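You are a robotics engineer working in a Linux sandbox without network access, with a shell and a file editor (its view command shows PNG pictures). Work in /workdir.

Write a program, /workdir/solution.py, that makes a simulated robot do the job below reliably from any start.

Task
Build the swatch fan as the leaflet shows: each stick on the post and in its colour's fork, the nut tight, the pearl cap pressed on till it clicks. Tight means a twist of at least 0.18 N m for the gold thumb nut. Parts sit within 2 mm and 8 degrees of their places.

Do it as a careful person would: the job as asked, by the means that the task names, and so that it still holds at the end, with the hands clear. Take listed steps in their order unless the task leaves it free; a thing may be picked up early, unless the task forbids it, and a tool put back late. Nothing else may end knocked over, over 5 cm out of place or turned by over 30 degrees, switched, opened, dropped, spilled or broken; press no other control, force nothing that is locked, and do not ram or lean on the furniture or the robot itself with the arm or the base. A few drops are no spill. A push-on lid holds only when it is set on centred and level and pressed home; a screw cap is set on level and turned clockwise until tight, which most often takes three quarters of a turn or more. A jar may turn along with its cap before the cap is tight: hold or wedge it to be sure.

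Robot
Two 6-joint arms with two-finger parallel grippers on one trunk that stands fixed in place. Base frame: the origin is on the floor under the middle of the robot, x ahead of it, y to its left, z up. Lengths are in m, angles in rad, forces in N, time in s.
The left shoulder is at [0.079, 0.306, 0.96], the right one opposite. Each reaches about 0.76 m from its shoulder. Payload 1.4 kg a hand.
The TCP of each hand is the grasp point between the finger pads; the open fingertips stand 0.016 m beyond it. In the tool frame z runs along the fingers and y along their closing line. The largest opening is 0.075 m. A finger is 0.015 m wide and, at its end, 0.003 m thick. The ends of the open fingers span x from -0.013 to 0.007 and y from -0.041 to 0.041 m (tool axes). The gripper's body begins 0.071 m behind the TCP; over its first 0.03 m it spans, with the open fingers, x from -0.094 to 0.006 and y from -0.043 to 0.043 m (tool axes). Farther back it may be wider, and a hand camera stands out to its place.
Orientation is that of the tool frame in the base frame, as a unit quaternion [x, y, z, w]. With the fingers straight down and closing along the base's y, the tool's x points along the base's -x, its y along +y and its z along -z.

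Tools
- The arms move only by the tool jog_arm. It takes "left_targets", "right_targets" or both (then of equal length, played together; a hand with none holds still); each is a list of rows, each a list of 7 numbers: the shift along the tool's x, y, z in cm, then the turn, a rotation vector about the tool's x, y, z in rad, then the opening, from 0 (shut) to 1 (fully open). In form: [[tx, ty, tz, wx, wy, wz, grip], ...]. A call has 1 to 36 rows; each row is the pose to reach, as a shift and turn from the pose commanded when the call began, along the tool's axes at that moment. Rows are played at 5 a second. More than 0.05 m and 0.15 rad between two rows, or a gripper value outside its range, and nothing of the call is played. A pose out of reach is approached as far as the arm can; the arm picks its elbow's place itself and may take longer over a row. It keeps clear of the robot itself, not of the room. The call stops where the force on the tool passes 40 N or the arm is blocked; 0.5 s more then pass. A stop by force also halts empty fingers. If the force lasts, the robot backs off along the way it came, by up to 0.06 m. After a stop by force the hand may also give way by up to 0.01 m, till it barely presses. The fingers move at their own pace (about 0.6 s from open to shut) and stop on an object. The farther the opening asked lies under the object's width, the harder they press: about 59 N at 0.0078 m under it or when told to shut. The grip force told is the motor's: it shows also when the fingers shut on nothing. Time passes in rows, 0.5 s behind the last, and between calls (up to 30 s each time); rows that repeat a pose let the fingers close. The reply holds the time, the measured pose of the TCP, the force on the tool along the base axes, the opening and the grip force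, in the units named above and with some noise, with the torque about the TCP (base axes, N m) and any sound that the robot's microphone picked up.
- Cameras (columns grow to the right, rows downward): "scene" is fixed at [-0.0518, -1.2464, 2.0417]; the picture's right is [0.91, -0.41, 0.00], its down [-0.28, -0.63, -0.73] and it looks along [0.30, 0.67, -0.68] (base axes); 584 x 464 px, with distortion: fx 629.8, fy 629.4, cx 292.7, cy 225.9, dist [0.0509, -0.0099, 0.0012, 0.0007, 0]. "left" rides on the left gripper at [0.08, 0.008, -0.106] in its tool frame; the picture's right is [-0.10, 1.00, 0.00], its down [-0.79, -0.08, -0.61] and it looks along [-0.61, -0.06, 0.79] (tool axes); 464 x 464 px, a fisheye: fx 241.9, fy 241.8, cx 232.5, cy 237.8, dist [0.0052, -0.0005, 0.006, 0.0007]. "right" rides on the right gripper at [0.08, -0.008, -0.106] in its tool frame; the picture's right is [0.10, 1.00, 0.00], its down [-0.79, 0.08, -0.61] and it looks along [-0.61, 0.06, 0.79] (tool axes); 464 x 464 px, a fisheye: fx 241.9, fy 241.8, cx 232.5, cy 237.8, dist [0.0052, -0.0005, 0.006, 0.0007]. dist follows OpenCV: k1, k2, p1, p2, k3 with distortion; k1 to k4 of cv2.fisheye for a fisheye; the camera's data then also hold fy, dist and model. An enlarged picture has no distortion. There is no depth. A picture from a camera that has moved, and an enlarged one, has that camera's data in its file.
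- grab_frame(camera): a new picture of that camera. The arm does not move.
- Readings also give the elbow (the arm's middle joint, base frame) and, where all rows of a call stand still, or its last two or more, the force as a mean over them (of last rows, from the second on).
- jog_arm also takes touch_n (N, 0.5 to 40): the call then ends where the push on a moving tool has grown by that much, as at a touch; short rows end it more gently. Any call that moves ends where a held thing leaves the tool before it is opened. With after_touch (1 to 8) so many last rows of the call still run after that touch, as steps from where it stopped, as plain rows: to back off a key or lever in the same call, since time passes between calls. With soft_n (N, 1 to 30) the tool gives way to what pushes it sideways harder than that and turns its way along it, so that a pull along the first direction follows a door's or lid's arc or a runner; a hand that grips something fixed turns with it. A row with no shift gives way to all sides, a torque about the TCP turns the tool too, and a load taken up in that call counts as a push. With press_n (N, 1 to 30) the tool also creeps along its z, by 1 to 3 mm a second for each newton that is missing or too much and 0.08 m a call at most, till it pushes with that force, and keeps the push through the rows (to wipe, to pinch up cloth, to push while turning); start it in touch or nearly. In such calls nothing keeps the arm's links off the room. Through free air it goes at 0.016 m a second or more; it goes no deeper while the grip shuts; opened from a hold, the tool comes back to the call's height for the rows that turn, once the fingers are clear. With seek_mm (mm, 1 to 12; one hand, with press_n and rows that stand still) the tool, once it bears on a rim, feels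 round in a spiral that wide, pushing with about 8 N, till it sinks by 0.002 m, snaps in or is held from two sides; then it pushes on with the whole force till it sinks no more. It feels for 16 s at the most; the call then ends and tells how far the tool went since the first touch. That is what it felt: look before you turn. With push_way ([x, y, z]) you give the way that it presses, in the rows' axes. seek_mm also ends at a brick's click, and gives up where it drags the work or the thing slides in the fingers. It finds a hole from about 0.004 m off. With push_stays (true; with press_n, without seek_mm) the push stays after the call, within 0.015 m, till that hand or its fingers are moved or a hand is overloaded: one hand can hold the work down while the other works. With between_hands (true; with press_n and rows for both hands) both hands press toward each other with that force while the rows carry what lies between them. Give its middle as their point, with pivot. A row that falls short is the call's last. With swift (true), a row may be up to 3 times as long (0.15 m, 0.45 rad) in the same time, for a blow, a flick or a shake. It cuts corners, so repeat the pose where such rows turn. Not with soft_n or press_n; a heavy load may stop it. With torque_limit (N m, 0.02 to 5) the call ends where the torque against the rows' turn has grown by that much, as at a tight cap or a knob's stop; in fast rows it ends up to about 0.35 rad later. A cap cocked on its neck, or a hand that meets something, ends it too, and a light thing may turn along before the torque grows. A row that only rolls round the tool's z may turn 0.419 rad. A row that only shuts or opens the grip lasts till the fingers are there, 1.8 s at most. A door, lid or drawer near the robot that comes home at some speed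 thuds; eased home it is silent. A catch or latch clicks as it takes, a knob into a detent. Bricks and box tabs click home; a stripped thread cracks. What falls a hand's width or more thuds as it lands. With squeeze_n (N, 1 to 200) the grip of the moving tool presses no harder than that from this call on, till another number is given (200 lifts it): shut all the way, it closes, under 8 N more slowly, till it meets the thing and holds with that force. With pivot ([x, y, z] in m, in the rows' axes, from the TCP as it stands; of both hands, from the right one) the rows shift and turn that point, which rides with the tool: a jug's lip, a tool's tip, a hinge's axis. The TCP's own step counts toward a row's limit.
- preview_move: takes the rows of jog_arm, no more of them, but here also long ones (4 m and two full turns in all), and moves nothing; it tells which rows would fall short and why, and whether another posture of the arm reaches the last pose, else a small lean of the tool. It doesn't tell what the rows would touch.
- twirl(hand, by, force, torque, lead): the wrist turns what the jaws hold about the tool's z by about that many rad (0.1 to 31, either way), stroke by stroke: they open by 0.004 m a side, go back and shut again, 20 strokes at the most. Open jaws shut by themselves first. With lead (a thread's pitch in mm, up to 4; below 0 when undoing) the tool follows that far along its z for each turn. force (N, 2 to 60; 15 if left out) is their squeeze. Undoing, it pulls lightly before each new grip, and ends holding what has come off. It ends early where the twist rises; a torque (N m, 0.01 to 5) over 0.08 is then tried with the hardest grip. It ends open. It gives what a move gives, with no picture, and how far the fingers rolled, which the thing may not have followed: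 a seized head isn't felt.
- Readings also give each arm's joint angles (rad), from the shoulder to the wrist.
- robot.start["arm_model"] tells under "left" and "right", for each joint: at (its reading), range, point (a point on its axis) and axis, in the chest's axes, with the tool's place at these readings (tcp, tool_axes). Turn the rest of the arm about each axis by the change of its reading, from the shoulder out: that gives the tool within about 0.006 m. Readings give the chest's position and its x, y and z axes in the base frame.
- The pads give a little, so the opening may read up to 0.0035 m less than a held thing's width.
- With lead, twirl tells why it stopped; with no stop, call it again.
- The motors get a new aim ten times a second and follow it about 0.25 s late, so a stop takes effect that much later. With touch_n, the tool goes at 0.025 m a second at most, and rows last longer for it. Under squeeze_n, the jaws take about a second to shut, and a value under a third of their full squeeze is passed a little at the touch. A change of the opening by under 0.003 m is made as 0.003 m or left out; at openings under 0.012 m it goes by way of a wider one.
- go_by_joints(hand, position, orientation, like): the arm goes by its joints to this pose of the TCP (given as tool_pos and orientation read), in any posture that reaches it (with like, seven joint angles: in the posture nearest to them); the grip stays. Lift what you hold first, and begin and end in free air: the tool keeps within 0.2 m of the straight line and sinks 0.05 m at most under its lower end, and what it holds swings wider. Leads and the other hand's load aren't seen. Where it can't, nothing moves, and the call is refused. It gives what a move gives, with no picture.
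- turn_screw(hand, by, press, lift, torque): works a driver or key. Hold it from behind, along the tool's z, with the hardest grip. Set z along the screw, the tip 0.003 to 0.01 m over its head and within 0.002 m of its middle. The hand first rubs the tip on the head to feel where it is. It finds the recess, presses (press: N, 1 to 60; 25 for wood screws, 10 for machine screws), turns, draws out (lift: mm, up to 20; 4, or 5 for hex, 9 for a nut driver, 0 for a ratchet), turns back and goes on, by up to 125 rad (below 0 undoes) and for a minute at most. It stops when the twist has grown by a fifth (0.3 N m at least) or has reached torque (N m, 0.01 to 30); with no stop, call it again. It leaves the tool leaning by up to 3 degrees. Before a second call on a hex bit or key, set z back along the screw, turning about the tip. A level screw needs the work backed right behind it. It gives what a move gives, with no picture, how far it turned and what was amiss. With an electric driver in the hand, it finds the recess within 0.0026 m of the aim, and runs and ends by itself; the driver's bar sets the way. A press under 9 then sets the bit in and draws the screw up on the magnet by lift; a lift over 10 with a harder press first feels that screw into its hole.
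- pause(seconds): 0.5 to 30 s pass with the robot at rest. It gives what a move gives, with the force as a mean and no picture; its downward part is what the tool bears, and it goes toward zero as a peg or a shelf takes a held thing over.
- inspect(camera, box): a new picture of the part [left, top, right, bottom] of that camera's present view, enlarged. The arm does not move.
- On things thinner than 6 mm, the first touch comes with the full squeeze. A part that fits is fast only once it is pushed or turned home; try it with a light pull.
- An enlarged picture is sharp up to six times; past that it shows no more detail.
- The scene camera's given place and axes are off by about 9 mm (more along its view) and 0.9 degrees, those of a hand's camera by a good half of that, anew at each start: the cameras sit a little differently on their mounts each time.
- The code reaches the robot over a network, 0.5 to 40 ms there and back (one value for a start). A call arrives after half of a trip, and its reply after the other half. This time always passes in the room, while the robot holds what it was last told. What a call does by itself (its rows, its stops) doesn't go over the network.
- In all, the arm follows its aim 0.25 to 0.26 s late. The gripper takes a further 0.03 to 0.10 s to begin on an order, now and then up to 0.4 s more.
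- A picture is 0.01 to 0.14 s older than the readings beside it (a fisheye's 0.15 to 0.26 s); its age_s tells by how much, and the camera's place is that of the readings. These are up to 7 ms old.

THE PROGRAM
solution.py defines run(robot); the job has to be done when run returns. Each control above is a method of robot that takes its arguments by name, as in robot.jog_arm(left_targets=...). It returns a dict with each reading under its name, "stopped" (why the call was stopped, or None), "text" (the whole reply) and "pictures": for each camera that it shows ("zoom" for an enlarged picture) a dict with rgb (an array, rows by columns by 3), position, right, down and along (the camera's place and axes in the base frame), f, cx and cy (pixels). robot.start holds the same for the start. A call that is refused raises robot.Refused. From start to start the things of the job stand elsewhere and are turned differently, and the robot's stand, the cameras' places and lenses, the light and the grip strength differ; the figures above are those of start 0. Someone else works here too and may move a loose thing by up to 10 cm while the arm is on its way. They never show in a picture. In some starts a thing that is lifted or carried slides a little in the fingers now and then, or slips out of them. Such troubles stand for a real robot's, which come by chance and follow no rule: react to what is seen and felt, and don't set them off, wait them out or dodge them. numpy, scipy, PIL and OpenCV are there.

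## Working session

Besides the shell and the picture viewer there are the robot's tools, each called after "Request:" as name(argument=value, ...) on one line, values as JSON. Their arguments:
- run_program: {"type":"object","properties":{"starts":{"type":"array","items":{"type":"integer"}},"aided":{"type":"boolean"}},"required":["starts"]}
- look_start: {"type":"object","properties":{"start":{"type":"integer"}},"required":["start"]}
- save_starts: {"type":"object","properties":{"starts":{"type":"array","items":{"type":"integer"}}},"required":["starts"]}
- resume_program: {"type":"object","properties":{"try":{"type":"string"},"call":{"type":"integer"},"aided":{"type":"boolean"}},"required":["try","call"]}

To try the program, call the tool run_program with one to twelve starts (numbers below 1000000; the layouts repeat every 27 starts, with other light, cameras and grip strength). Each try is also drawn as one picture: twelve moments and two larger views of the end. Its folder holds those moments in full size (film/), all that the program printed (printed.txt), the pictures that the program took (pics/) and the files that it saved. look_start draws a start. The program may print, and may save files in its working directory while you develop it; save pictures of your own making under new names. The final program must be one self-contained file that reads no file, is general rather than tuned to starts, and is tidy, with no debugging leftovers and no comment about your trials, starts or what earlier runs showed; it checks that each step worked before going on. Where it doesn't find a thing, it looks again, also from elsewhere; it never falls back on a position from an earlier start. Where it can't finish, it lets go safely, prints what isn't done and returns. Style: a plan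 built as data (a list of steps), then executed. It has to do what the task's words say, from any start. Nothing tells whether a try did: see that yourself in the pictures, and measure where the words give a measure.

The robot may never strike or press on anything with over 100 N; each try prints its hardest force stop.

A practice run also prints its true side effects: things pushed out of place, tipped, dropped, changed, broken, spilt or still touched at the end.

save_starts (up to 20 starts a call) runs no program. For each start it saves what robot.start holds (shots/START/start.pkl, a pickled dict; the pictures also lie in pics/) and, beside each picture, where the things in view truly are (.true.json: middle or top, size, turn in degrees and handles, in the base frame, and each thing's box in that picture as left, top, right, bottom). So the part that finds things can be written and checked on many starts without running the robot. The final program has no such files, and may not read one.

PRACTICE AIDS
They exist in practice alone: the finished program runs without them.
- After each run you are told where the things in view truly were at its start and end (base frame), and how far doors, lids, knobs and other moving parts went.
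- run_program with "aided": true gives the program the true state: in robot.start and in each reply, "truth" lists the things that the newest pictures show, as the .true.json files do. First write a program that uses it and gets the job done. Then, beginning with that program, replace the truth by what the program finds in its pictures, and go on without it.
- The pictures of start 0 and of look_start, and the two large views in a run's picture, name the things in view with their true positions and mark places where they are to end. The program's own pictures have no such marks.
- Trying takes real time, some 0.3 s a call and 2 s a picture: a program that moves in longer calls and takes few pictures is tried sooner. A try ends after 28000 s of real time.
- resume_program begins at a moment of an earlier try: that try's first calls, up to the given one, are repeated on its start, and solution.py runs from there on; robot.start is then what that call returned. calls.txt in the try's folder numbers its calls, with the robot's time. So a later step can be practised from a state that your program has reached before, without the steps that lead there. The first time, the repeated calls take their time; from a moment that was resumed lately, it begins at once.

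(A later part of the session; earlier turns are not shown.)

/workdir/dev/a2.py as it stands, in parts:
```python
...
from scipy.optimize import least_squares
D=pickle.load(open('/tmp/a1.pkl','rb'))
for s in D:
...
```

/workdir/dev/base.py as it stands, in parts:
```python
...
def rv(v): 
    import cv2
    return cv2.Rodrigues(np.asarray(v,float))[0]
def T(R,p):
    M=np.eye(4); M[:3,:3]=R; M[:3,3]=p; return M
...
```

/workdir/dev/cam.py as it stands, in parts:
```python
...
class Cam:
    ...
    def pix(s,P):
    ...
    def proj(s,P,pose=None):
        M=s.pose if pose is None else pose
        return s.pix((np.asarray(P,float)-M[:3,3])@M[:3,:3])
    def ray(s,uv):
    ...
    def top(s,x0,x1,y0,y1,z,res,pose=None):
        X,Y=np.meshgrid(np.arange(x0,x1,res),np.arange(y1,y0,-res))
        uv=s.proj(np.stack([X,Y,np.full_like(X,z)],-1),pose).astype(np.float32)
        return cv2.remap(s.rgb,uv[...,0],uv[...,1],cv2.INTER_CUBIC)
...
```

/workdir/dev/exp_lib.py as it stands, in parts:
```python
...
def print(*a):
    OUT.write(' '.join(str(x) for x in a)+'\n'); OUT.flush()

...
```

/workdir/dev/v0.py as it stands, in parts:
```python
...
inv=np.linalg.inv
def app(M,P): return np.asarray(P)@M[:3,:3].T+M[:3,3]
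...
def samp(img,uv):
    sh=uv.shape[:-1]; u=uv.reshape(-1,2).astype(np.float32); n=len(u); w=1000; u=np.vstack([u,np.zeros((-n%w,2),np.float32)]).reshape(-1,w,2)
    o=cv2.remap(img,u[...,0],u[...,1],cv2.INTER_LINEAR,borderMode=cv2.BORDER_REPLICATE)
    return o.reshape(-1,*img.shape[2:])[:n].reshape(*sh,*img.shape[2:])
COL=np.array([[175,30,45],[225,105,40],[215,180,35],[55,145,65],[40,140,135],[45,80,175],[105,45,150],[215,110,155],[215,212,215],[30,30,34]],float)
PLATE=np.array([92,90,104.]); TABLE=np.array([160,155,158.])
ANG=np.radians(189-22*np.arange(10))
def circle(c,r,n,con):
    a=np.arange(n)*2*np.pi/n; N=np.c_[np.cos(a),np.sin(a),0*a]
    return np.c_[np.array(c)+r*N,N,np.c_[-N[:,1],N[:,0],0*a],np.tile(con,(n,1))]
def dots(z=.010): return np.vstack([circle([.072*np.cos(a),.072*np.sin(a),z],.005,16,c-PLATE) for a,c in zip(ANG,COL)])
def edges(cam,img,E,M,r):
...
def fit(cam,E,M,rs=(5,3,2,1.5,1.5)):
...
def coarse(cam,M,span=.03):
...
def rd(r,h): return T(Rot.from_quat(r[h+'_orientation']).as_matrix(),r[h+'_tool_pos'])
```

Request:
run_program(starts=[6,25,1])

```text
start 6: the program ran to its end; ended at 224 s after 154 calls; force stops 0; side effects: none; picture: runs/011_start6/film.png
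truly, at the start (base frame, m): swatch fan stand middle [0.412, -0.019, 0.778], turned -104.0 degrees; red swatch stick middle [0.442, 0.196, 0.762], turned -91.0 degrees; orange swatch stick middle [0.469, -0.268, 0.762], turned -92.0 degrees; yellow swatch stick middle [0.443, 0.276, 0.762], turned -91.0 degrees; green swatch stick middle [0.47, -0.228, 0.762], turned -92.0 degrees; teal swatch stick middle [0.442, 0.156, 0.762], turned -91.0 degrees; blue swatch stick middle [0.466, -0.347, 0.762], turned -92.0 degrees; purple swatch stick middle [0.444, 0.316, 0.762], turned -91.0 degrees; pink swatch stick middle [0.467, -0.307, 0.762], turned -92.0 degrees; white swatch stick middle [0.471, -0.188, 0.762], turned -92.0 degrees; black swatch stick middle [0.443, 0.236, 0.762], turned -91.0 degrees; hub cover middle [0.376, -0.204, 0.752], turned -92.0 degrees; gold thumb nut middle [0.374, -0.264, 0.754], turned -92.0 degrees; pearl cap middle [0.372, -0.324, 0.757], turned -92.0 degrees; stick board middle [0.451, 0.236, 0.75], turned -91.0 degrees; black powder jar middle [0.546, -0.54, 0.761], turned -90.0 degrees
truly, at the end (base frame, m): swatch fan stand middle [0.412, -0.019, 0.778], turned -104.0 degrees; red swatch stick middle [0.442, 0.196, 0.762], turned -91.0 degrees; orange swatch stick middle [0.469, -0.268, 0.762], turned -92.0 degrees; yellow swatch stick middle [0.443, 0.276, 0.762], turned -91.0 degrees; green swatch stick middle [0.47, -0.228, 0.762], turned -92.0 degrees; teal swatch stick middle [0.442, 0.156, 0.762], turned -91.0 degrees; blue swatch stick middle [0.466, -0.347, 0.762], turned -92.0 degrees; purple swatch stick middle [0.444, 0.316, 0.762], turned -91.0 degrees; pink swatch stick middle [0.467, -0.307, 0.762], turned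 -92.0 degrees; white swatch stick middle [0.471, -0.188, 0.762], turned -92.0 degrees; black swatch stick middle [0.443, 0.236, 0.762], turned -91.0 degrees; hub cover middle [0.376, -0.204, 0.752], turned -92.0 degrees; gold thumb nut middle [0.374, -0.264, 0.754], turned -92.0 degrees; pearl cap middle [0.372, -0.324, 0.757], turned -92.0 degrees; nut and stick board middle [0.452, -0.267, 0.75], turned -92.0 degrees; swatch fan leaflet middle [0.69, 0.001, 0.873], turned -88.0 degrees

start 25: the program ran to its end; ended at 216 s after 154 calls; force stops 0; side effects: none; picture: runs/011_start25/film.png
truly, at the start (base frame, m): swatch fan stand middle [0.418, 0.028, 0.778], turned -55.0 degrees; red swatch stick middle [0.393, 0.253, 0.762], turned -94.0 degrees; orange swatch stick middle [0.478, -0.245, 0.762], turned -90.0 degrees; yellow swatch stick middle [0.399, 0.333, 0.762], turned -94.0 degrees; green swatch stick middle [0.478, -0.205, 0.762], turned -90.0 degrees; teal swatch stick middle [0.391, 0.213, 0.762], turned -94.0 degrees; blue swatch stick middle [0.478, -0.325, 0.762], turned -90.0 degrees; purple swatch stick middle [0.401, 0.373, 0.762], turned -94.0 degrees; pink swatch stick middle [0.478, -0.285, 0.762], turned -90.0 degrees; white swatch stick middle [0.478, -0.165, 0.762], turned -90.0 degrees; black swatch stick middle [0.396, 0.293, 0.762], turned -94.0 degrees; hub cover middle [0.37, -0.241, 0.752], turned 24.0 degrees; gold thumb nut middle [0.366, -0.329, 0.754], turned 125.0 degrees; pearl cap middle [0.347, -0.187, 0.749], turned -110.0 degrees; nut and stick board middle [0.461, -0.245, 0.75], turned -90.0 degrees; stick board middle [0.404, 0.292, 0.75], turned -94.0 degrees
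truly, at the end (base frame, m): swatch fan stand middle [0.418, 0.028, 0.778], turned -55.0 degrees; red swatch stick middle [0.393, 0.253, 0.762], turned -94.0 degrees; orange swatch stick middle [0.478, -0.245, 0.762], turned -90.0 degrees; yellow swatch stick middle [0.399, 0.333, 0.762], turned -94.0 degrees; green swatch stick middle [0.478, -0.205, 0.762], turned -90.0 degrees; teal swatch stick middle [0.391, 0.213, 0.762], turned -94.0 degrees; blue swatch stick middle [0.478, -0.325, 0.762], turned -90.0 degrees; purple swatch stick middle [0.401, 0.373, 0.762], turned -94.0 degrees; pink swatch stick middle [0.478, -0.285, 0.762], turned -90.0 degrees; white swatch stick middle [0.478, -0.165, 0.762], turned -90.0 degrees; black swatch stick middle [0.396, 0.293, 0.762], turned -94.0 degrees; hub cover middle [0.37, -0.241, 0.752], turned 24.0 degrees; gold thumb nut middle [0.366, -0.329, 0.754], turned 125.0 degrees; pearl cap middle [0.347, -0.187, 0.749], turned -110.0 degrees; nut and stick board middle [0.461, -0.245, 0.75], turned -90.0 degrees; black powder jar middle [0.546, -0.49, 0.761], turned -90.0 degrees

start 1: the program ran to its end; ended at 226 s after 154 calls; force stops 0; side effects: none; picture: runs/011_start1/film.png
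truly, at the start (base frame, m): swatch fan stand middle [0.538, -0.029, 0.778], turned -98.0 degrees; red swatch stick middle [0.534, 0.17, 0.762], turned -88.0 degrees; orange swatch stick middle [0.571, -0.312, 0.762], turned -111.0 degrees; yellow swatch stick middle [0.531, 0.25, 0.762], turned -88.0 degrees; green swatch stick middle [0.585, -0.275, 0.762], turned -111.0 degrees; teal swatch stick middle [0.536, 0.13, 0.762], turned -88.0 degrees; blue swatch stick middle [0.543, -0.387, 0.762], turned -111.0 degrees; purple swatch stick middle [0.529, 0.29, 0.762], turned -88.0 degrees; pink swatch stick middle [0.557, -0.349, 0.762], turned -111.0 degrees; white swatch stick middle [0.599, -0.237, 0.762], turned -111.0 degrees; black swatch stick middle [0.533, 0.21, 0.762], turned -88.0 degrees; hub cover middle [0.62, -0.193, 0.744], turned 75.0 degrees; gold thumb nut middle [0.48, -0.264, 0.754], turned 14.0 degrees; pearl cap middle [0.438, -0.352, 0.757], turned 173.0 degrees; stick board middle [0.541, 0.21, 0.75], turned -88.0 degrees; black powder jar middle [0.596, -0.54, 0.761], turned -90.0 degrees
truly, at the end (base frame, m): swatch fan stand middle [0.538, -0.029, 0.778], turned -98.0 degrees; red swatch stick middle [0.534, 0.17, 0.762], turned -88.0 degrees; orange swatch stick middle [0.571, -0.312, 0.762], turned -111.0 degrees; yellow swatch stick middle [0.531, 0.25, 0.762], turned -88.0 degrees; green swatch stick middle [0.585, -0.275, 0.762], turned -111.0 degrees; teal swatch stick middle [0.536, 0.13, 0.762], turned -88.0 degrees; blue swatch stick middle [0.543, -0.387, 0.762], turned -111.0 degrees; purple swatch stick middle [0.529, 0.29, 0.762], turned -88.0 degrees; pink swatch stick middle [0.557, -0.349, 0.762], turned -111.0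 degrees; white swatch stick middle [0.599, -0.237, 0.762], turned -111.0 degrees; black swatch stick middle [0.533, 0.21, 0.762], turned -88.0 degrees; hub cover middle [0.62, -0.193, 0.744], turned 75.0 degrees; gold thumb nut middle [0.48, -0.264, 0.754], turned 14.0 degrees; pearl cap middle [0.438, -0.352, 0.757], turned 173.0 degrees; nut and stick board middle [0.555, -0.306, 0.75], turned -111.0 degrees; black powder jar middle [0.596, -0.54, 0.761], turned -90.0 degrees
```

```bash
cd /workdir && cat > tools/plot.py <<'E'
import numpy as np,cv2
def plot(series,name='/workdir/m.png',cols=3,size=(440,300)):
    """series: list of (title,[(x,y),...])"""
    W,H=size; ims=[]
    for title,cur in series:
        im=np.full((H,W,3),255,np.uint8); xs=np.concatenate([np.asarray(c[0],float) for c in cur]); ys=np.concatenate([np.asarray(c[1],float) for c in cur])
        x0,x1,y0,y1=xs.min(),xs.max()+1e-9,ys.min(),ys.max()+1e-9
        f=lambda x,y:np.c_[40+(np.asarray(x)-x0)/(x1-x0)*(W-50),H-20-(np.asarray(y)-y0)/(y1-y0)*(H-45)].astype(np.int32)
        if y0<0<y1: cv2.polylines(im,[f([x0,x1],[0,0])],False,(200,200,200))
        for c,col in zip(cur,[(200,0,0),(0,0,200),(0,150,0),(0,150,200),(150,0,150),(0,0,0)]*5):
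            p=f(*c); cv2.polylines(im,[p],False,col,1,cv2.LINE_AA)
            for q in p: cv2.circle(im,tuple(int(v) for v in q),1,col,-1)
        for t,p in ((title,(60,14)),('%.3g'%y1,(0,28)),('%.3g'%y0,(0,H-20)),('%.3g'%x0,(40,H-4)),('%.3g'%x1,(W-45,H-4))): cv2.putText(im,t,p,0,.42,(0,0,0))
        ims.append(im)
    while len(ims)%cols: ims.append(np.full((H,W,3),255,np.uint8))
    cv2.imwrite(name,np.vstack([np.hstack(ims[i:i+cols]) for i in range(0,len(ims),cols)]))
E
python3 - <<'E'
import sys; sys.path[:0]=['/workdir/dev','/workdir/tools']
from v0 import *; from plot import plot
R={s:pickle.load(open(f'/workdir/runs/011_start{s}/rec.pkl','rb')) for s in (6,25,1)}
plot([(f'joint {j} read-cmd (mrad) per step',[(np.arange(81),[1e3*(r[2][j]-r[1][j]) for r in R[s] if r[0]=='ramp']) for s in R]) for j in range(6)])
for s in R:
    for tag in dict.fromkeys(r[0] for r in R[s]):
        if tag=='ramp': continue
        e=np.array([r[2]-r[1] for r in R[s] if r[0]==tag])*1e3; p=np.array([r[3][:3,3]-r[4][:3,3] for r in R[s] if r[0]==tag])*1e3
        print(s,tag.ljust(14),'q mean',np.round(e.mean(0),1),'sd',np.round(e.std(0),1),'p',np.round(p.mean(0),1),np.round(p.std(0),1))
E
```

```text
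6 kick           q mean [ 1.2 -2.9  2.4  0.1  2.3 -1.1] sd [2.3 6.8 4.7 5.4 4.3 3.5] p [-0.4 -0.1  0.6] [1.4 1.1 2.7]
6 dither0.03_12  q mean [ 1.1  0.6  1.5 -1.5  1.4 -1.5] sd [0.7 1.6 2.7 2.1 1.2 0.9] p [-0.1  0.5 -0.4] [0.5 0.4 0.7]
6 dither0.02_12  q mean [ 1.5 -1.1  2.3 -0.6 -0.1 -1.8] sd [0.9 0.4 4.8 3.8 1.8 1.5] p [-0.6  0.6 -0.1] [0.6 0.4 1.2]
6 dither0.012_8  q mean [ 2.1  0.4  3.7 -2.8  2.  -0.1] sd [0.9 3.  4.5 2.9 1.3 0.9] p [-0.4  0.3 -0.9] [0.4 0.4 0.9]
6 dither0.02_24  q mean [ 1.5 -0.1  2.5 -1.1  1.9 -1.1] sd [0.9 1.2 1.8 2.2 0.7 1.4] p [-0.5  0.1 -0.5] [0.2 0.3 0.6]
6 slow0.02_16    q mean [ 2.1 -0.4  0.2  0.5  1.  -0.5] sd [1.5 1.1 2.5 2.1 1.7 1.4] p [-0.2  0.7  0.3] [0.8 0.7 1.1]
6 slow0.012_16   q mean [ 1.5 -0.3  0.5  0.9  1.   0. ] sd [1.5 0.9 4.5 3.1 1.7 1.7] p [-0.4  0.4  0.2] [0.5 0.4 1. ]
25 kick           q mean [-0.9 -2.5  3.6 -0.8 -0.7 -1.4] sd [3.  7.4 6.  5.2 3.5 3.7] p [-0.4 -0.4  0.2] [1.6 1.2 2.7]
25 dither0.03_12  q mean [-0.8  1.1  2.2 -2.  -2.9 -1.3] sd [1.1 1.6 3.4 2.7 1.7 1.9] p [-0.3  0.  -1. ] [0.5 0.3 0.8]
25 dither0.02_12  q mean [-0.9 -0.5  3.4 -2.7 -1.4 -0.6] sd [0.7 2.2 5.  2.4 1.4 1.6] p [-0.2 -0.  -0.6] [0.9 0.3 0.6]
25 dither0.012_8  q mean [-0.9 -0.   3.7 -1.7 -2.4 -0.6] sd [1.2 1.9 2.3 2.3 2.2 1.2] p [-0.6  0.  -0.8] [0.3 0.6 0.6]
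25 dither0.02_24  q mean [-0.9  0.3  3.   0.1 -2.3 -0.3] sd [0.7 2.2 3.1 2.3 1.6 1.8] p [-0.8 -0.1 -0.6] [0.7 0.4 1. ]
25 slow0.02_16    q mean [-1.4 -0.5  2.2  0.3 -2.4 -0.1] sd [0.4 0.7 3.9 3.  1.5 2.3] p [-0.7 -0.1 -0.5] [0.6 0.4 0.9]
25 slow0.012_16   q mean [-0.3 -1.4  4.2 -1.7 -2.1 -0.6] sd [1.  1.1 4.9 3.  0.7 1.2] p [-0.5 -0.  -0.3] [0.7 0.3 1. ]
1 kick           q mean [-0.6 -2.9  4.3 -0.6  0.2 -1.3] sd [2.8 7.4 6.4 5.3 3.4 3.4] p [-0.6 -0.7  0.3] [1.6 1.2 2.3]
1 dither0.03_12  q mean [ 0.2  0.4  1.  -0.7 -0.9 -0.3] sd [1.  3.1 2.1 2.2 1.5 1.6] p [-0.3  0.  -0.4] [0.5 0.4 0.7]
1 dither0.02_12  q mean [-0.7  1.4 -1.   1.5 -0.2 -0.9] sd [0.9 3.  3.5 3.1 1.4 0.9] p [-0.2 -0.2 -0.3] [0.4 0.3 0.8]
1 dither0.012_8  q mean [-0.2 -1.4  5.  -2.   0.4 -0.1] sd [0.9 3.4 2.8 1.6 1.4 2.5] p [-0.6 -0.3 -0.3] [0.5 0.3 0.9]
1 dither0.02_24  q mean [ 0.2 -0.9  3.4 -0.  -0.9 -0.6] sd [1.  1.5 3.2 2.1 1.  2.1] p [-1.  -0.2 -0.5] [0.5 0.4 1. ]
1 slow0.02_16    q mean [0.5 0.1 3.7 0.5 0.1 0.2] sd [0.9 2.  2.5 1.6 1.2 1.6] p [-1.  -0.1 -0.6] [0.4 0.4 0.7]
1 slow0.012_16   q mean [ 1.2 -1.4  4.  -0.9  1.6  0.7] sd [1.6 1.1 3.  2.7 1.1 1.8] p [-0.9 -0.2 -0.4] [0.5 0.5 0.5]
```

View /workdir/m.png

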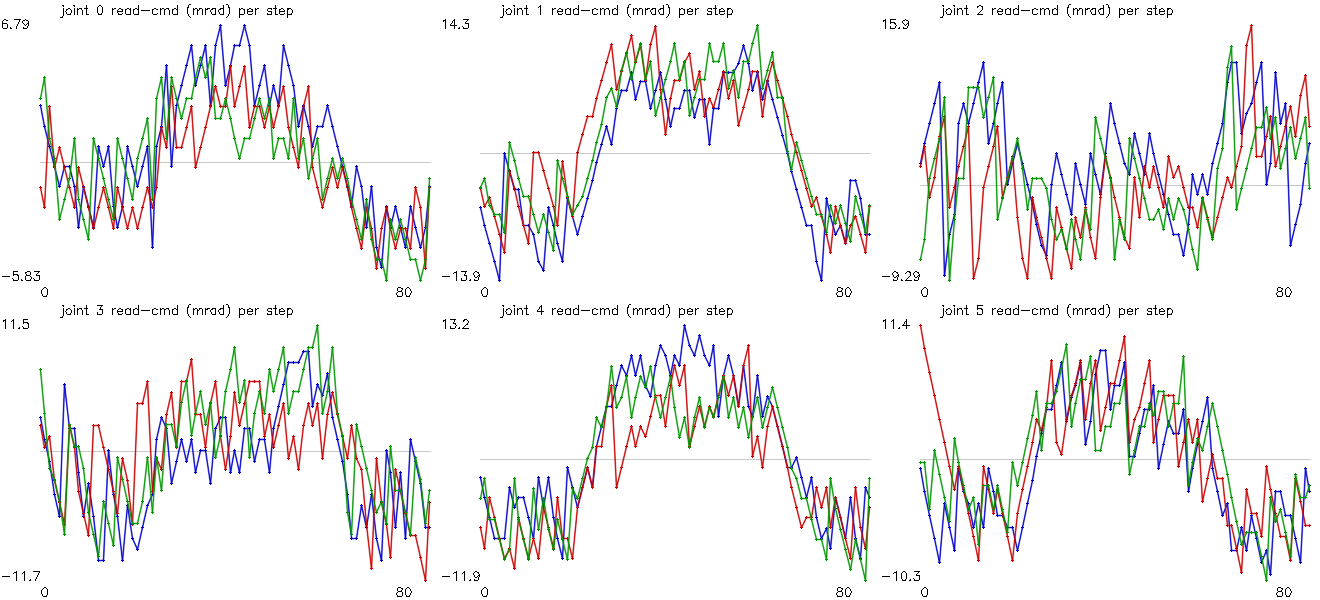

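```bash
cd /workdir/dev && cat > a3.py <<'E'
from v0 import *
from scipy.optimize import least_squares
D=pickle.load(open('/tmp/a1.pkl','rb'))
# rim: measured edge rays -> radius & height
obs=[]
for s in (6,33,25):
    for r in D[s]:
        cam=Cam(r['pic']); E=circle([0,0,.01],.102,120,PLATE-TABLE); a=np.degrees(np.arctan2(E[:,1],E[:,0]))
        E=E[(a<-25)&(a>-155)]; q,n,w=edges(cam,cam.rgb.astype(np.float32),E,r['M'],3); C=inv(r['M'])
        ins=((C[:3,3]-E[:,:3])*E[:,3:6]).sum(1)<-0.01
        for e,qq,ww,i in zip(E,q,w,ins):
            if ww>.3 and i: obs.append(np.r_[C[:3,3],C[:3,:3]@cam.ray(qq)])
o=np.array(obs)
def res(p): P=o[:,:3]+o[:,3:]*((p[1]-o[:,2])/o[:,5])[:,None]; return (np.hypot(P[:,0]-p[2],P[:,1]-p[3])-p[0])*1e3
f=least_squares(res,[.102,.01,0,0],loss='cauchy',f_scale=.2,x_scale=.001); print('rim',f.x*1e3,np.median(abs(f.fun)),len(o))
f=least_squares(lambda p:res(np.r_[p,0,0]),[.102,.01],loss='cauchy',f_scale=.2,x_scale=.001); print('rim',f.x*1e3,np.median(abs(f.fun)),len(o))
# overlay of assumed geometry on zooms
ims=[]
for s in (3,5,19):
    L=pickle.load(open(f'/workdir/runs/008_start{s}/log.pkl','rb')); pics={e[2]:e for e in L if e[0]=='pic'}
    tr=[t for t in pics['tf'][5] if t['name']=='swatch fan stand'][0]; S=T(rv([0,0,np.radians(tr['yaw'])]),tr['centre'][:2]+[.74])
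    cam=Cam(pics['t0'][3]); M=fit(cam,dots(),coarse(cam,inv(cam.pose)@S))[0]; C=inv(M)@inv(cam.pose)
    cz=Cam(pics['tz'][3]); Cz=C@cz.pose
    # vertical plane through the axis, facing the camera
    d=Cz[:2,3]/np.linalg.norm(Cz[:2,3]); u=np.array([-d[1],d[0],0])
    im=cv2.resize(cz.rgb,None,fx=2,fy=2,interpolation=cv2.INTER_CUBIC)
    for z,r in ((.01,.012),(.02,.012),(.042,.0054),(.043,.0043),(.075,.0025),(.076,.0015)):
        for p in cz.proj(circle([0,0,z],r,24,[0,0,0])[:,:3],Cz): cv2.circle(im,tuple(np.round((p*2+.5)*8).astype(int)),8,(0,255,0),-1,cv2.LINE_AA,3)
    ims.append(im[250:900,220:660])
cv2.imwrite('/workdir/m.png',np.hstack(ims)[:,:,::-1])
E
python3 a3.py
```

```text
rim [102.575   8.061  -0.149   0.226] 0.2522181210359298 1808
rim [102.315   8.246] 0.2562937102454088 1808
```

View /workdir/m.png

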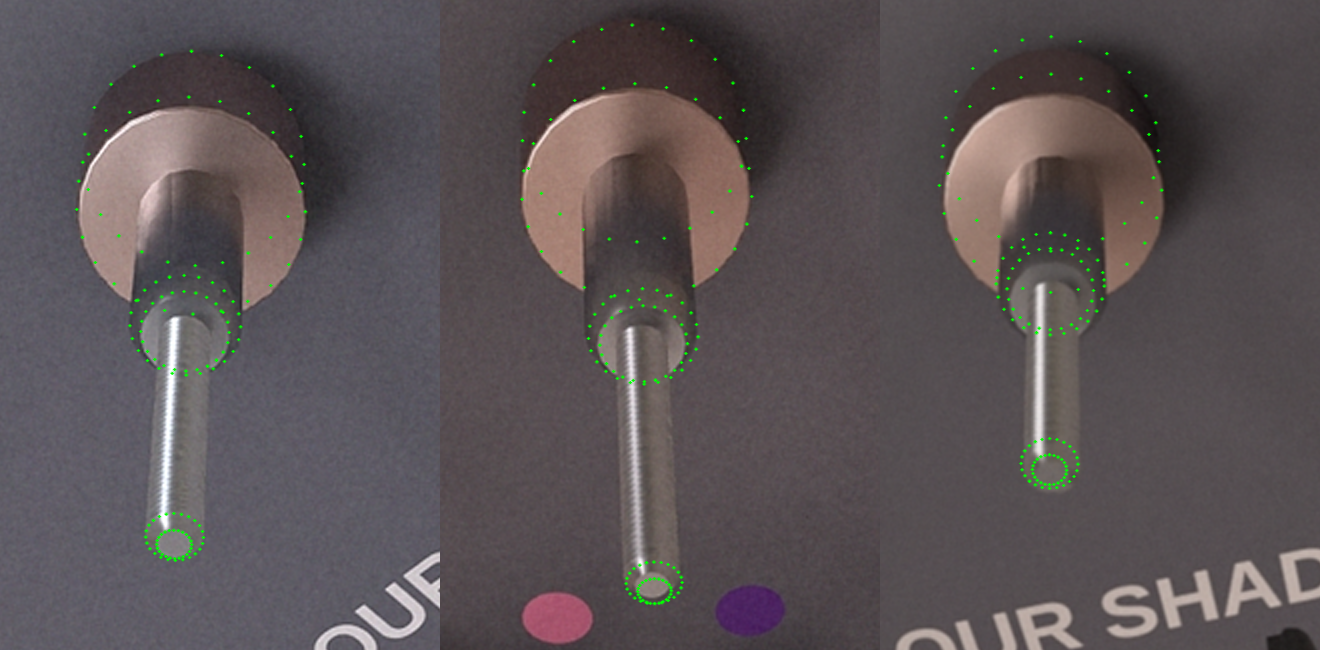

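```bash
cd /workdir/dev && cat > a4.py <<'E'
from v0 import *
from scipy.optimize import least_squares
obs=[]; ims=[]
for s in (3,5,19,10):
    L=pickle.load(open(f'/workdir/runs/008_start{s}/log.pkl','rb')); pics={e[2]:e for e in L if e[0]=='pic'}
    tr=[t for t in pics['tf'][5] if t['name']=='swatch fan stand'][0]; S=T(rv([0,0,np.radians(tr['yaw'])]),tr['centre'][:2]+[.74])
    for nm in ('t0','t1','t2'):
        if nm not in pics: continue
        cam=Cam(pics[nm][3]); M,rms,n,_,_=fit(cam,dots(),coarse(cam,inv(cam.pose)@S)); C=inv(M)
        E=circle([0,0,.022],.012,40,[60,40,30]); q,nn,w=edges(cam,cam.rgb.astype(np.float32),E,M,3)
        for qq,ww in zip(q,w):
            if ww>.3: obs.append(np.r_[C[:3,3],C[:3,:3]@cam.ray(qq)])
        if nm=='t0' and s in (3,19):
            for k in (0,3,5,7,9):
                F=M@T(rv([0,0,ANG[k]]),[0,0,0]); z=.022+.002*k
                c=cam.pix(app(F,[.0915,0,z-.004])); x0,y0=(c-32).astype(int); x0=np.clip(x0,0,400); y0=np.clip(y0,0,400)
                im=cv2.resize(np.clip(cam.rgb[y0:y0+64,x0:x0+64]*1.8,0,255).astype(np.uint8),None,fx=4.3,fy=4.3,interpolation=cv2.INTER_CUBIC); raw=im.copy()
                for x in (.088,.095):
                    P=[[x,y,zz] for y,zz in ((-.0097,.01),(-.0097,z+.005),(-.0067,z+.005),(-.0067,z),(.0067,z),(.0067,z+.005),(.0097,z+.005),(.0097,.01))]
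                    cv2.polylines(im,[np.round(((cam.pix(app(F,P))-[x0,y0]+.5)*4.3-.5)*8).astype(np.int32)],False,(0,255,0) if x<.09 else (255,255,0),1,cv2.LINE_AA,3)
                ims.append(np.vstack([raw,im]))
o=np.array(obs)
def res(p): P=o[:,:3]+o[:,3:]*((p[1]-o[:,2])/o[:,5])[:,None]; return (np.hypot(P[:,0],P[:,1])-p[0])*1e3
f=least_squares(res,[.012,.022],loss='cauchy',f_scale=.2,x_scale=.001); print('collar',f.x*1e3,np.median(abs(f.fun)),len(o))
cv2.imwrite('/workdir/m.png',np.vstack([np.hstack(ims[:5]),np.hstack(ims[5:])])[:,:,::-1])
E
python3 a4.py
```

```text
collar [11.905 21.482] 0.09487531895371101 410
```

View /workdir/m.png

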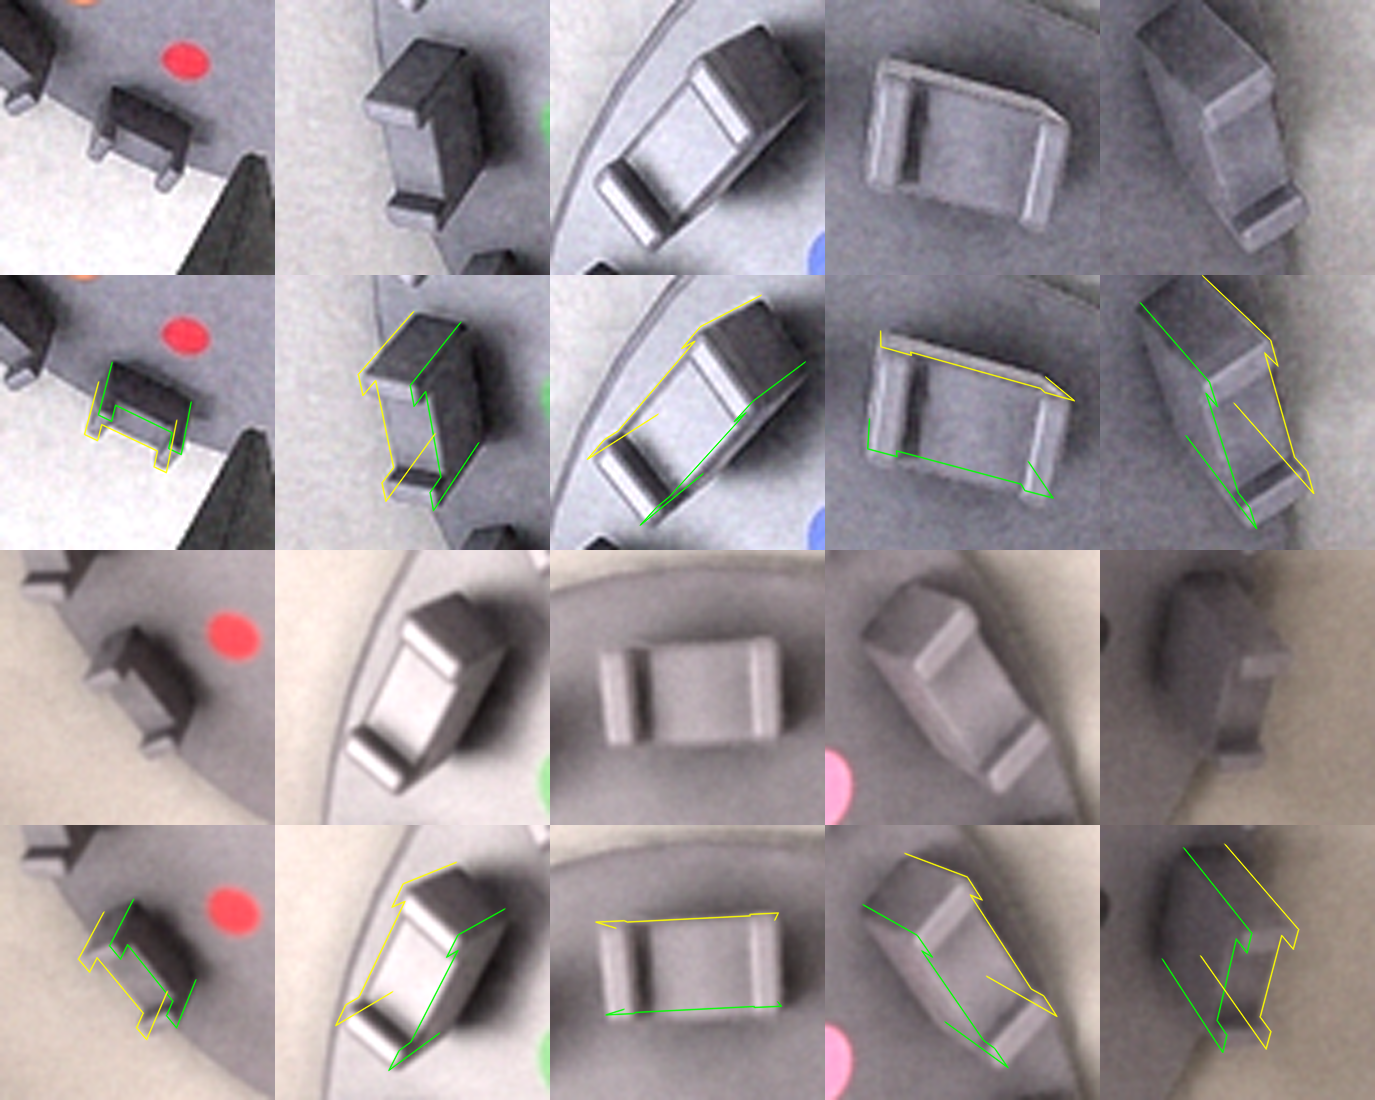

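```bash
cd /workdir/dev && cat > a5.py <<'E'
from v0 import *
ims=[]
for s in (3,19):
    L=pickle.load(open(f'/workdir/runs/008_start{s}/log.pkl','rb')); pics={e[2]:e for e in L if e[0]=='pic'}
    tr=[t for t in pics['k0'][5] if t['name']=='black swatch stick'][0]; a=np.radians(tr['yaw']+90)
    S=T(rv([0,0,a]),np.r_[tr['centre'][:2],.762])@T(np.eye(3),[-.057,0,0])
    cam=Cam(pics['k1'][3]); E=[]
    def line(p,q,n,N,con):
        P=np.linspace(p,q,n); t=np.subtract(q,p); return np.c_[P,np.tile(N,(n,1)),np.tile(t/np.linalg.norm(t),(n,1)),np.tile(con,(n,1))]
    W=np.array([50,80,130.])
    for i,k in enumerate((4,0,9,2,6)):
        y=(i-2)*.04; c=circle([0,y,0],.01,32,W); E.append(c[c[:,3]<.6]); h=circle([0,y,0],.00575,20,-W); E.append(h)
        for sg in (-1,1): E.append(line([.036,y+sg*.0047,0],[.086,y+sg*.0047,0],20,[0,sg,0],COL[k]-COL[8]))
    E=np.vstack(E); img=cv2.GaussianBlur(cam.rgb.astype(np.float32),(0,0),1.5); M=inv(cam.pose)@S
    g=np.stack(np.meshgrid(*[np.arange(-.02,.0201,.002)]*2,np.arange(-.02,.021,.005),np.arange(-.06,.061,.03)),-1).reshape(-1,4); E1=E[::3]
    def pts(P):
        c,s=np.cos(g[:,3:]),np.sin(g[:,3:]); return cam.pix(app(M,np.stack([c*P[:,0]-s*P[:,1],s*P[:,0]+c*P[:,1],0*c+P[:,2]],-1)+g[:,None,:3]))
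    d=samp(img,pts(E1[:,:3]-.001*E1[:,3:6]))-samp(img,pts(E1[:,:3]+.001*E1[:,3:6])); b=g[np.clip((d*E1[:,9:]).sum(2)/(E1[:,9:]**2).sum(1),-.5,.5).sum(1).argmax()]
    M,rms,n,_,_=fit(cam,E,M@T(rv([0,0,b[3]]),b[:3]),(6,5,4,3,2,1.5,1.5)); print(rms,n,len(E))
    im=cam.top(-.015,.13,-.052,.052,0,.000125*1.0,inv(M))
    for x in range(-10,131,10):
        u=int((x+15)*8); cv2.line(im,(u,300),(u,340),(0,255,0)); cv2.putText(im,str(x),(u-10,295),0,.45,(0,255,0))
    ims.append(im[10:520] if s==3 else im[280:820])
    for i in (1,2,3):
        y=(i-2)*.04; x=np.arange(-.015,.13,.00005); pr=samp(cam.rgb.astype(np.float32),cam.pix(app(M,np.c_[x,0*x+y,0*x]))).mean(1) 
        g1=ndi.gaussian_filter1d(pr,3,order=1); pk=[j for j in range(5,len(x)-5) if abs(g1[j])==abs(g1[j-5:j+6]).max() and abs(g1[j])>1.2]; print(i,[(round(x[j]*1e3,2),round(g1[j],1)) for j in pk])
        for xx in (.0,.026,.06):
            yy=np.arange(-.014,.014,.00005); pr=samp(cam.rgb.astype(np.float32),cam.pix(app(M,np.c_[0*yy+xx,yy+y,0*yy])))[:,2]; g1=ndi.gaussian_filter1d(pr,3,order=1); print('   ',xx,[round(yy[j]*1e3,2) for j in range(5,len(yy)-5) if abs(g1[j])==abs(g1[j-5:j+6]).max() and abs(g1[j])>1.5])
cv2.imwrite('/workdir/m.png',np.vstack(ims)[:,:,::-1])
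E
python3 a5.py | sed 's/np.float[0-9]*//g; s/[()]//g'
```

```text
0.24891046098248978 162.6169018055533 415
1 [-12.05, 2.3, -10.0, 6.5, -6.0, -9.3, 5.35, 4.4, 5.95, 6.4, 29.95, -11.0, 92.8, -1.6, 94.2, 5.5, 95.6, -3.7, 97.05, 4.5, 97.7, -3.0, 98.5, -4.2]
    0.0 [-9.85, -6.25, -5.4, 5.7, 9.15, 9.85]
    0.026 [-5.7, 5.1]
    0.06 [-5.5, -4.65, 4.3, 5.25]
2 [-12.1, 2.0, -9.95, 7.4, -5.95, -11.0, 5.45, 4.9, 6.0, 8.1, 30.05, -18.0, 94.15, 9.6, 96.2, -2.6, 96.95, 3.7, 98.4, -4.1, 128.0, 5.1]
    0.0 [-9.9, -6.05, 5.75, 9.3]
    0.026 [-5.75, 5.25]
    0.06 [-5.55, -4.65, 4.2, 5.15]
3 [-12.25, 2.6, -10.55, -1.3, -9.9, 10.7, -9.35, -1.8, -5.9, -11.7, 5.5, 6.2, 6.1, 8.4, 30.1, -3.8, 94.15, 1.5, 96.15, -2.3, 96.9, 2.8, 98.25, -2.4, 99.7, 2.3]
    0.0 [-10.0, -6.0, 6.0, 9.6]
    0.026 [-5.7, 5.35]
    0.06 [-6.0, -4.65, 4.45, 5.35]
0.23159883466602865 161.22133758893398 415
1 [-10.0, 6.0, -6.05, -5.9, 5.75, 5.9, 30.0, -7.0]
    0.0 [-9.8, -6.2, 5.65, 9.2]
    0.026 [-5.8, 5.25]
    0.06 [-5.8, -4.8, 4.1, 5.2]
2 [-10.0, 5.7, -6.0, -5.8, 5.75, 7.0, 30.05, -9.6, 94.15, 5.5, 95.95, -2.5, 97.15, 1.9, 98.45, -4.1, 127.35, 2.5]
    0.0 [-10.05, -6.1, 5.7, 9.25]
    0.026 [-5.75, 5.3]
    0.06 [-5.85, -4.75, 4.0, 5.3]
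3 [-9.9, 6.0, -5.95, -8.0, 5.75, 8.2, 30.2, -2.6, 96.35, -1.3, 123.0, -1.5, 123.55, -1.3]
    0.0 [-10.1, -6.05, 5.8, 9.5]
    0.026 [-5.9, 5.4]
    0.06 [-5.9, -4.5, 4.25, 5.45]
```

View /workdir/m.png

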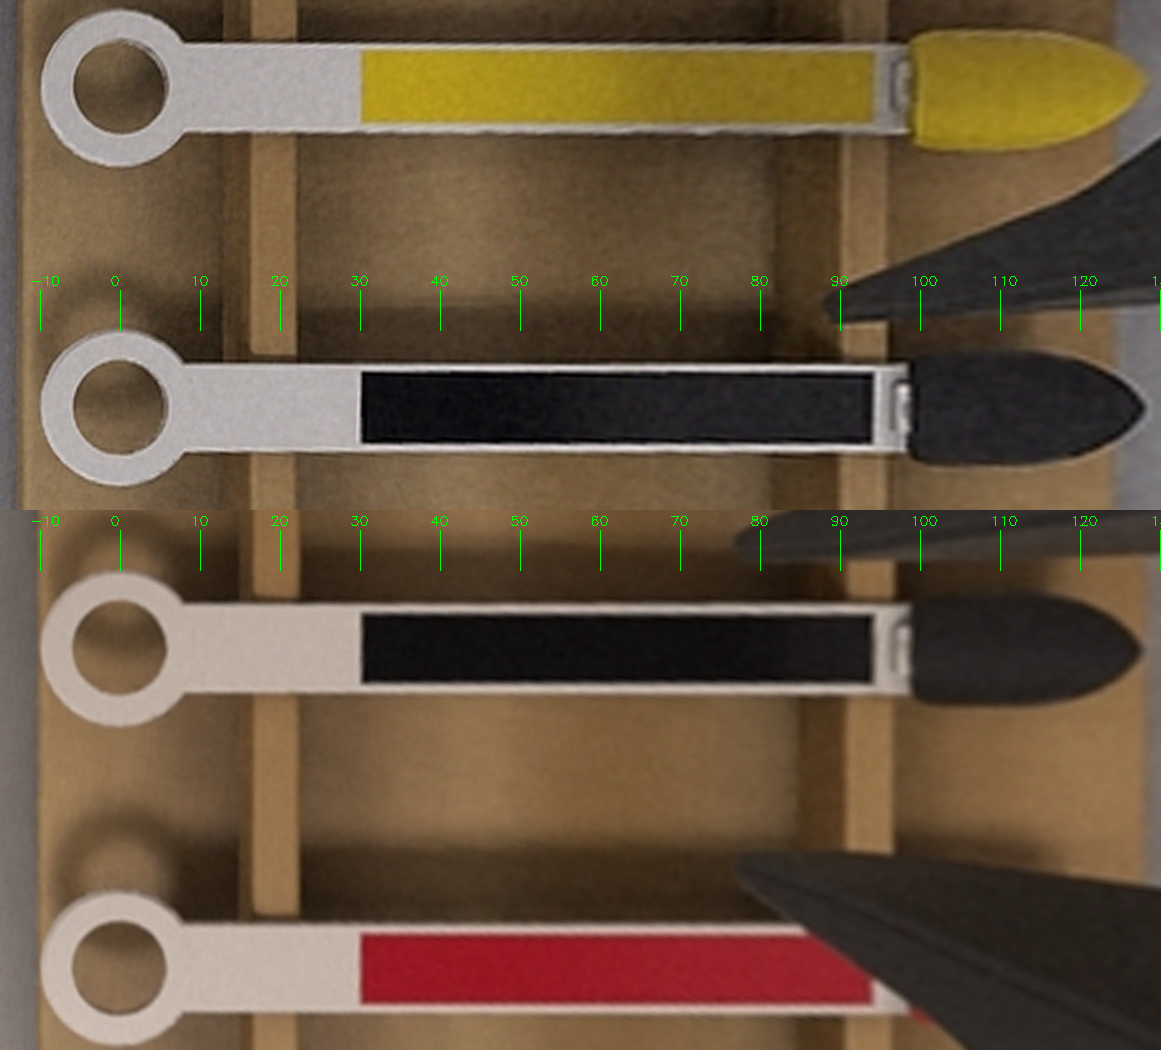

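```bash
cd /workdir/dev && cat > a6.py <<'E'
from v0 import *
ims=[]
for s,h in ((6,'right'),(33,'left')):
    L=pickle.load(open(f'/workdir/runs/009_start{s}/log.pkl','rb')); pics={e[2]:e for e in L if e[0]=='pic'}
    for nm in ('_open','_w15'):
        e=pics[h[0]+nm]; cam=Cam(e[3]); X=inv(rd(e[4],h))@cam.pose; w=e[4][h+'_gripper_width']; print(s,nm,w,X[:3,3]*1e3)
        row=[]
        for sg in (-1,1):
            Y,Z=np.meshgrid(np.arange(-.022,.022,.0001)+sg*w/2,np.arange(.028,-.018,-.0001))
            im=samp(cam.rgb,cam.proj(np.stack([0*Y+.007,Y,Z],-1),X)); im=(255*(im/255.)**.6).astype(np.uint8)
            for v in range(20,440,50): cv2.line(im,(v,0),(v,459),(0,255,0) if v==220 else (0,120,0))
            for v in range(20,460,50): cv2.line(im,(0,v),(439,v),(0,255,0) if v==120 else (0,120,0))
            row.append(cv2.resize(im,None,fx=.8,fy=.8,interpolation=cv2.INTER_AREA))
        ims.append(np.hstack(row))
cv2.imwrite('/workdir/m.png',np.vstack([np.hstack(ims[:2]),np.hstack(ims[2:])])[:,:,::-1])
E
python3 a6.py
```

```text
6 _open 0.0751 [  80.44    -7.714 -105.822]
6 _w15 0.0146 [  80.177   -7.574 -106.161]
33 _open 0.075 [  78.241    6.706 -107.243]
33 _w15 0.0153 [  79.188    7.6   -107.299]
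```

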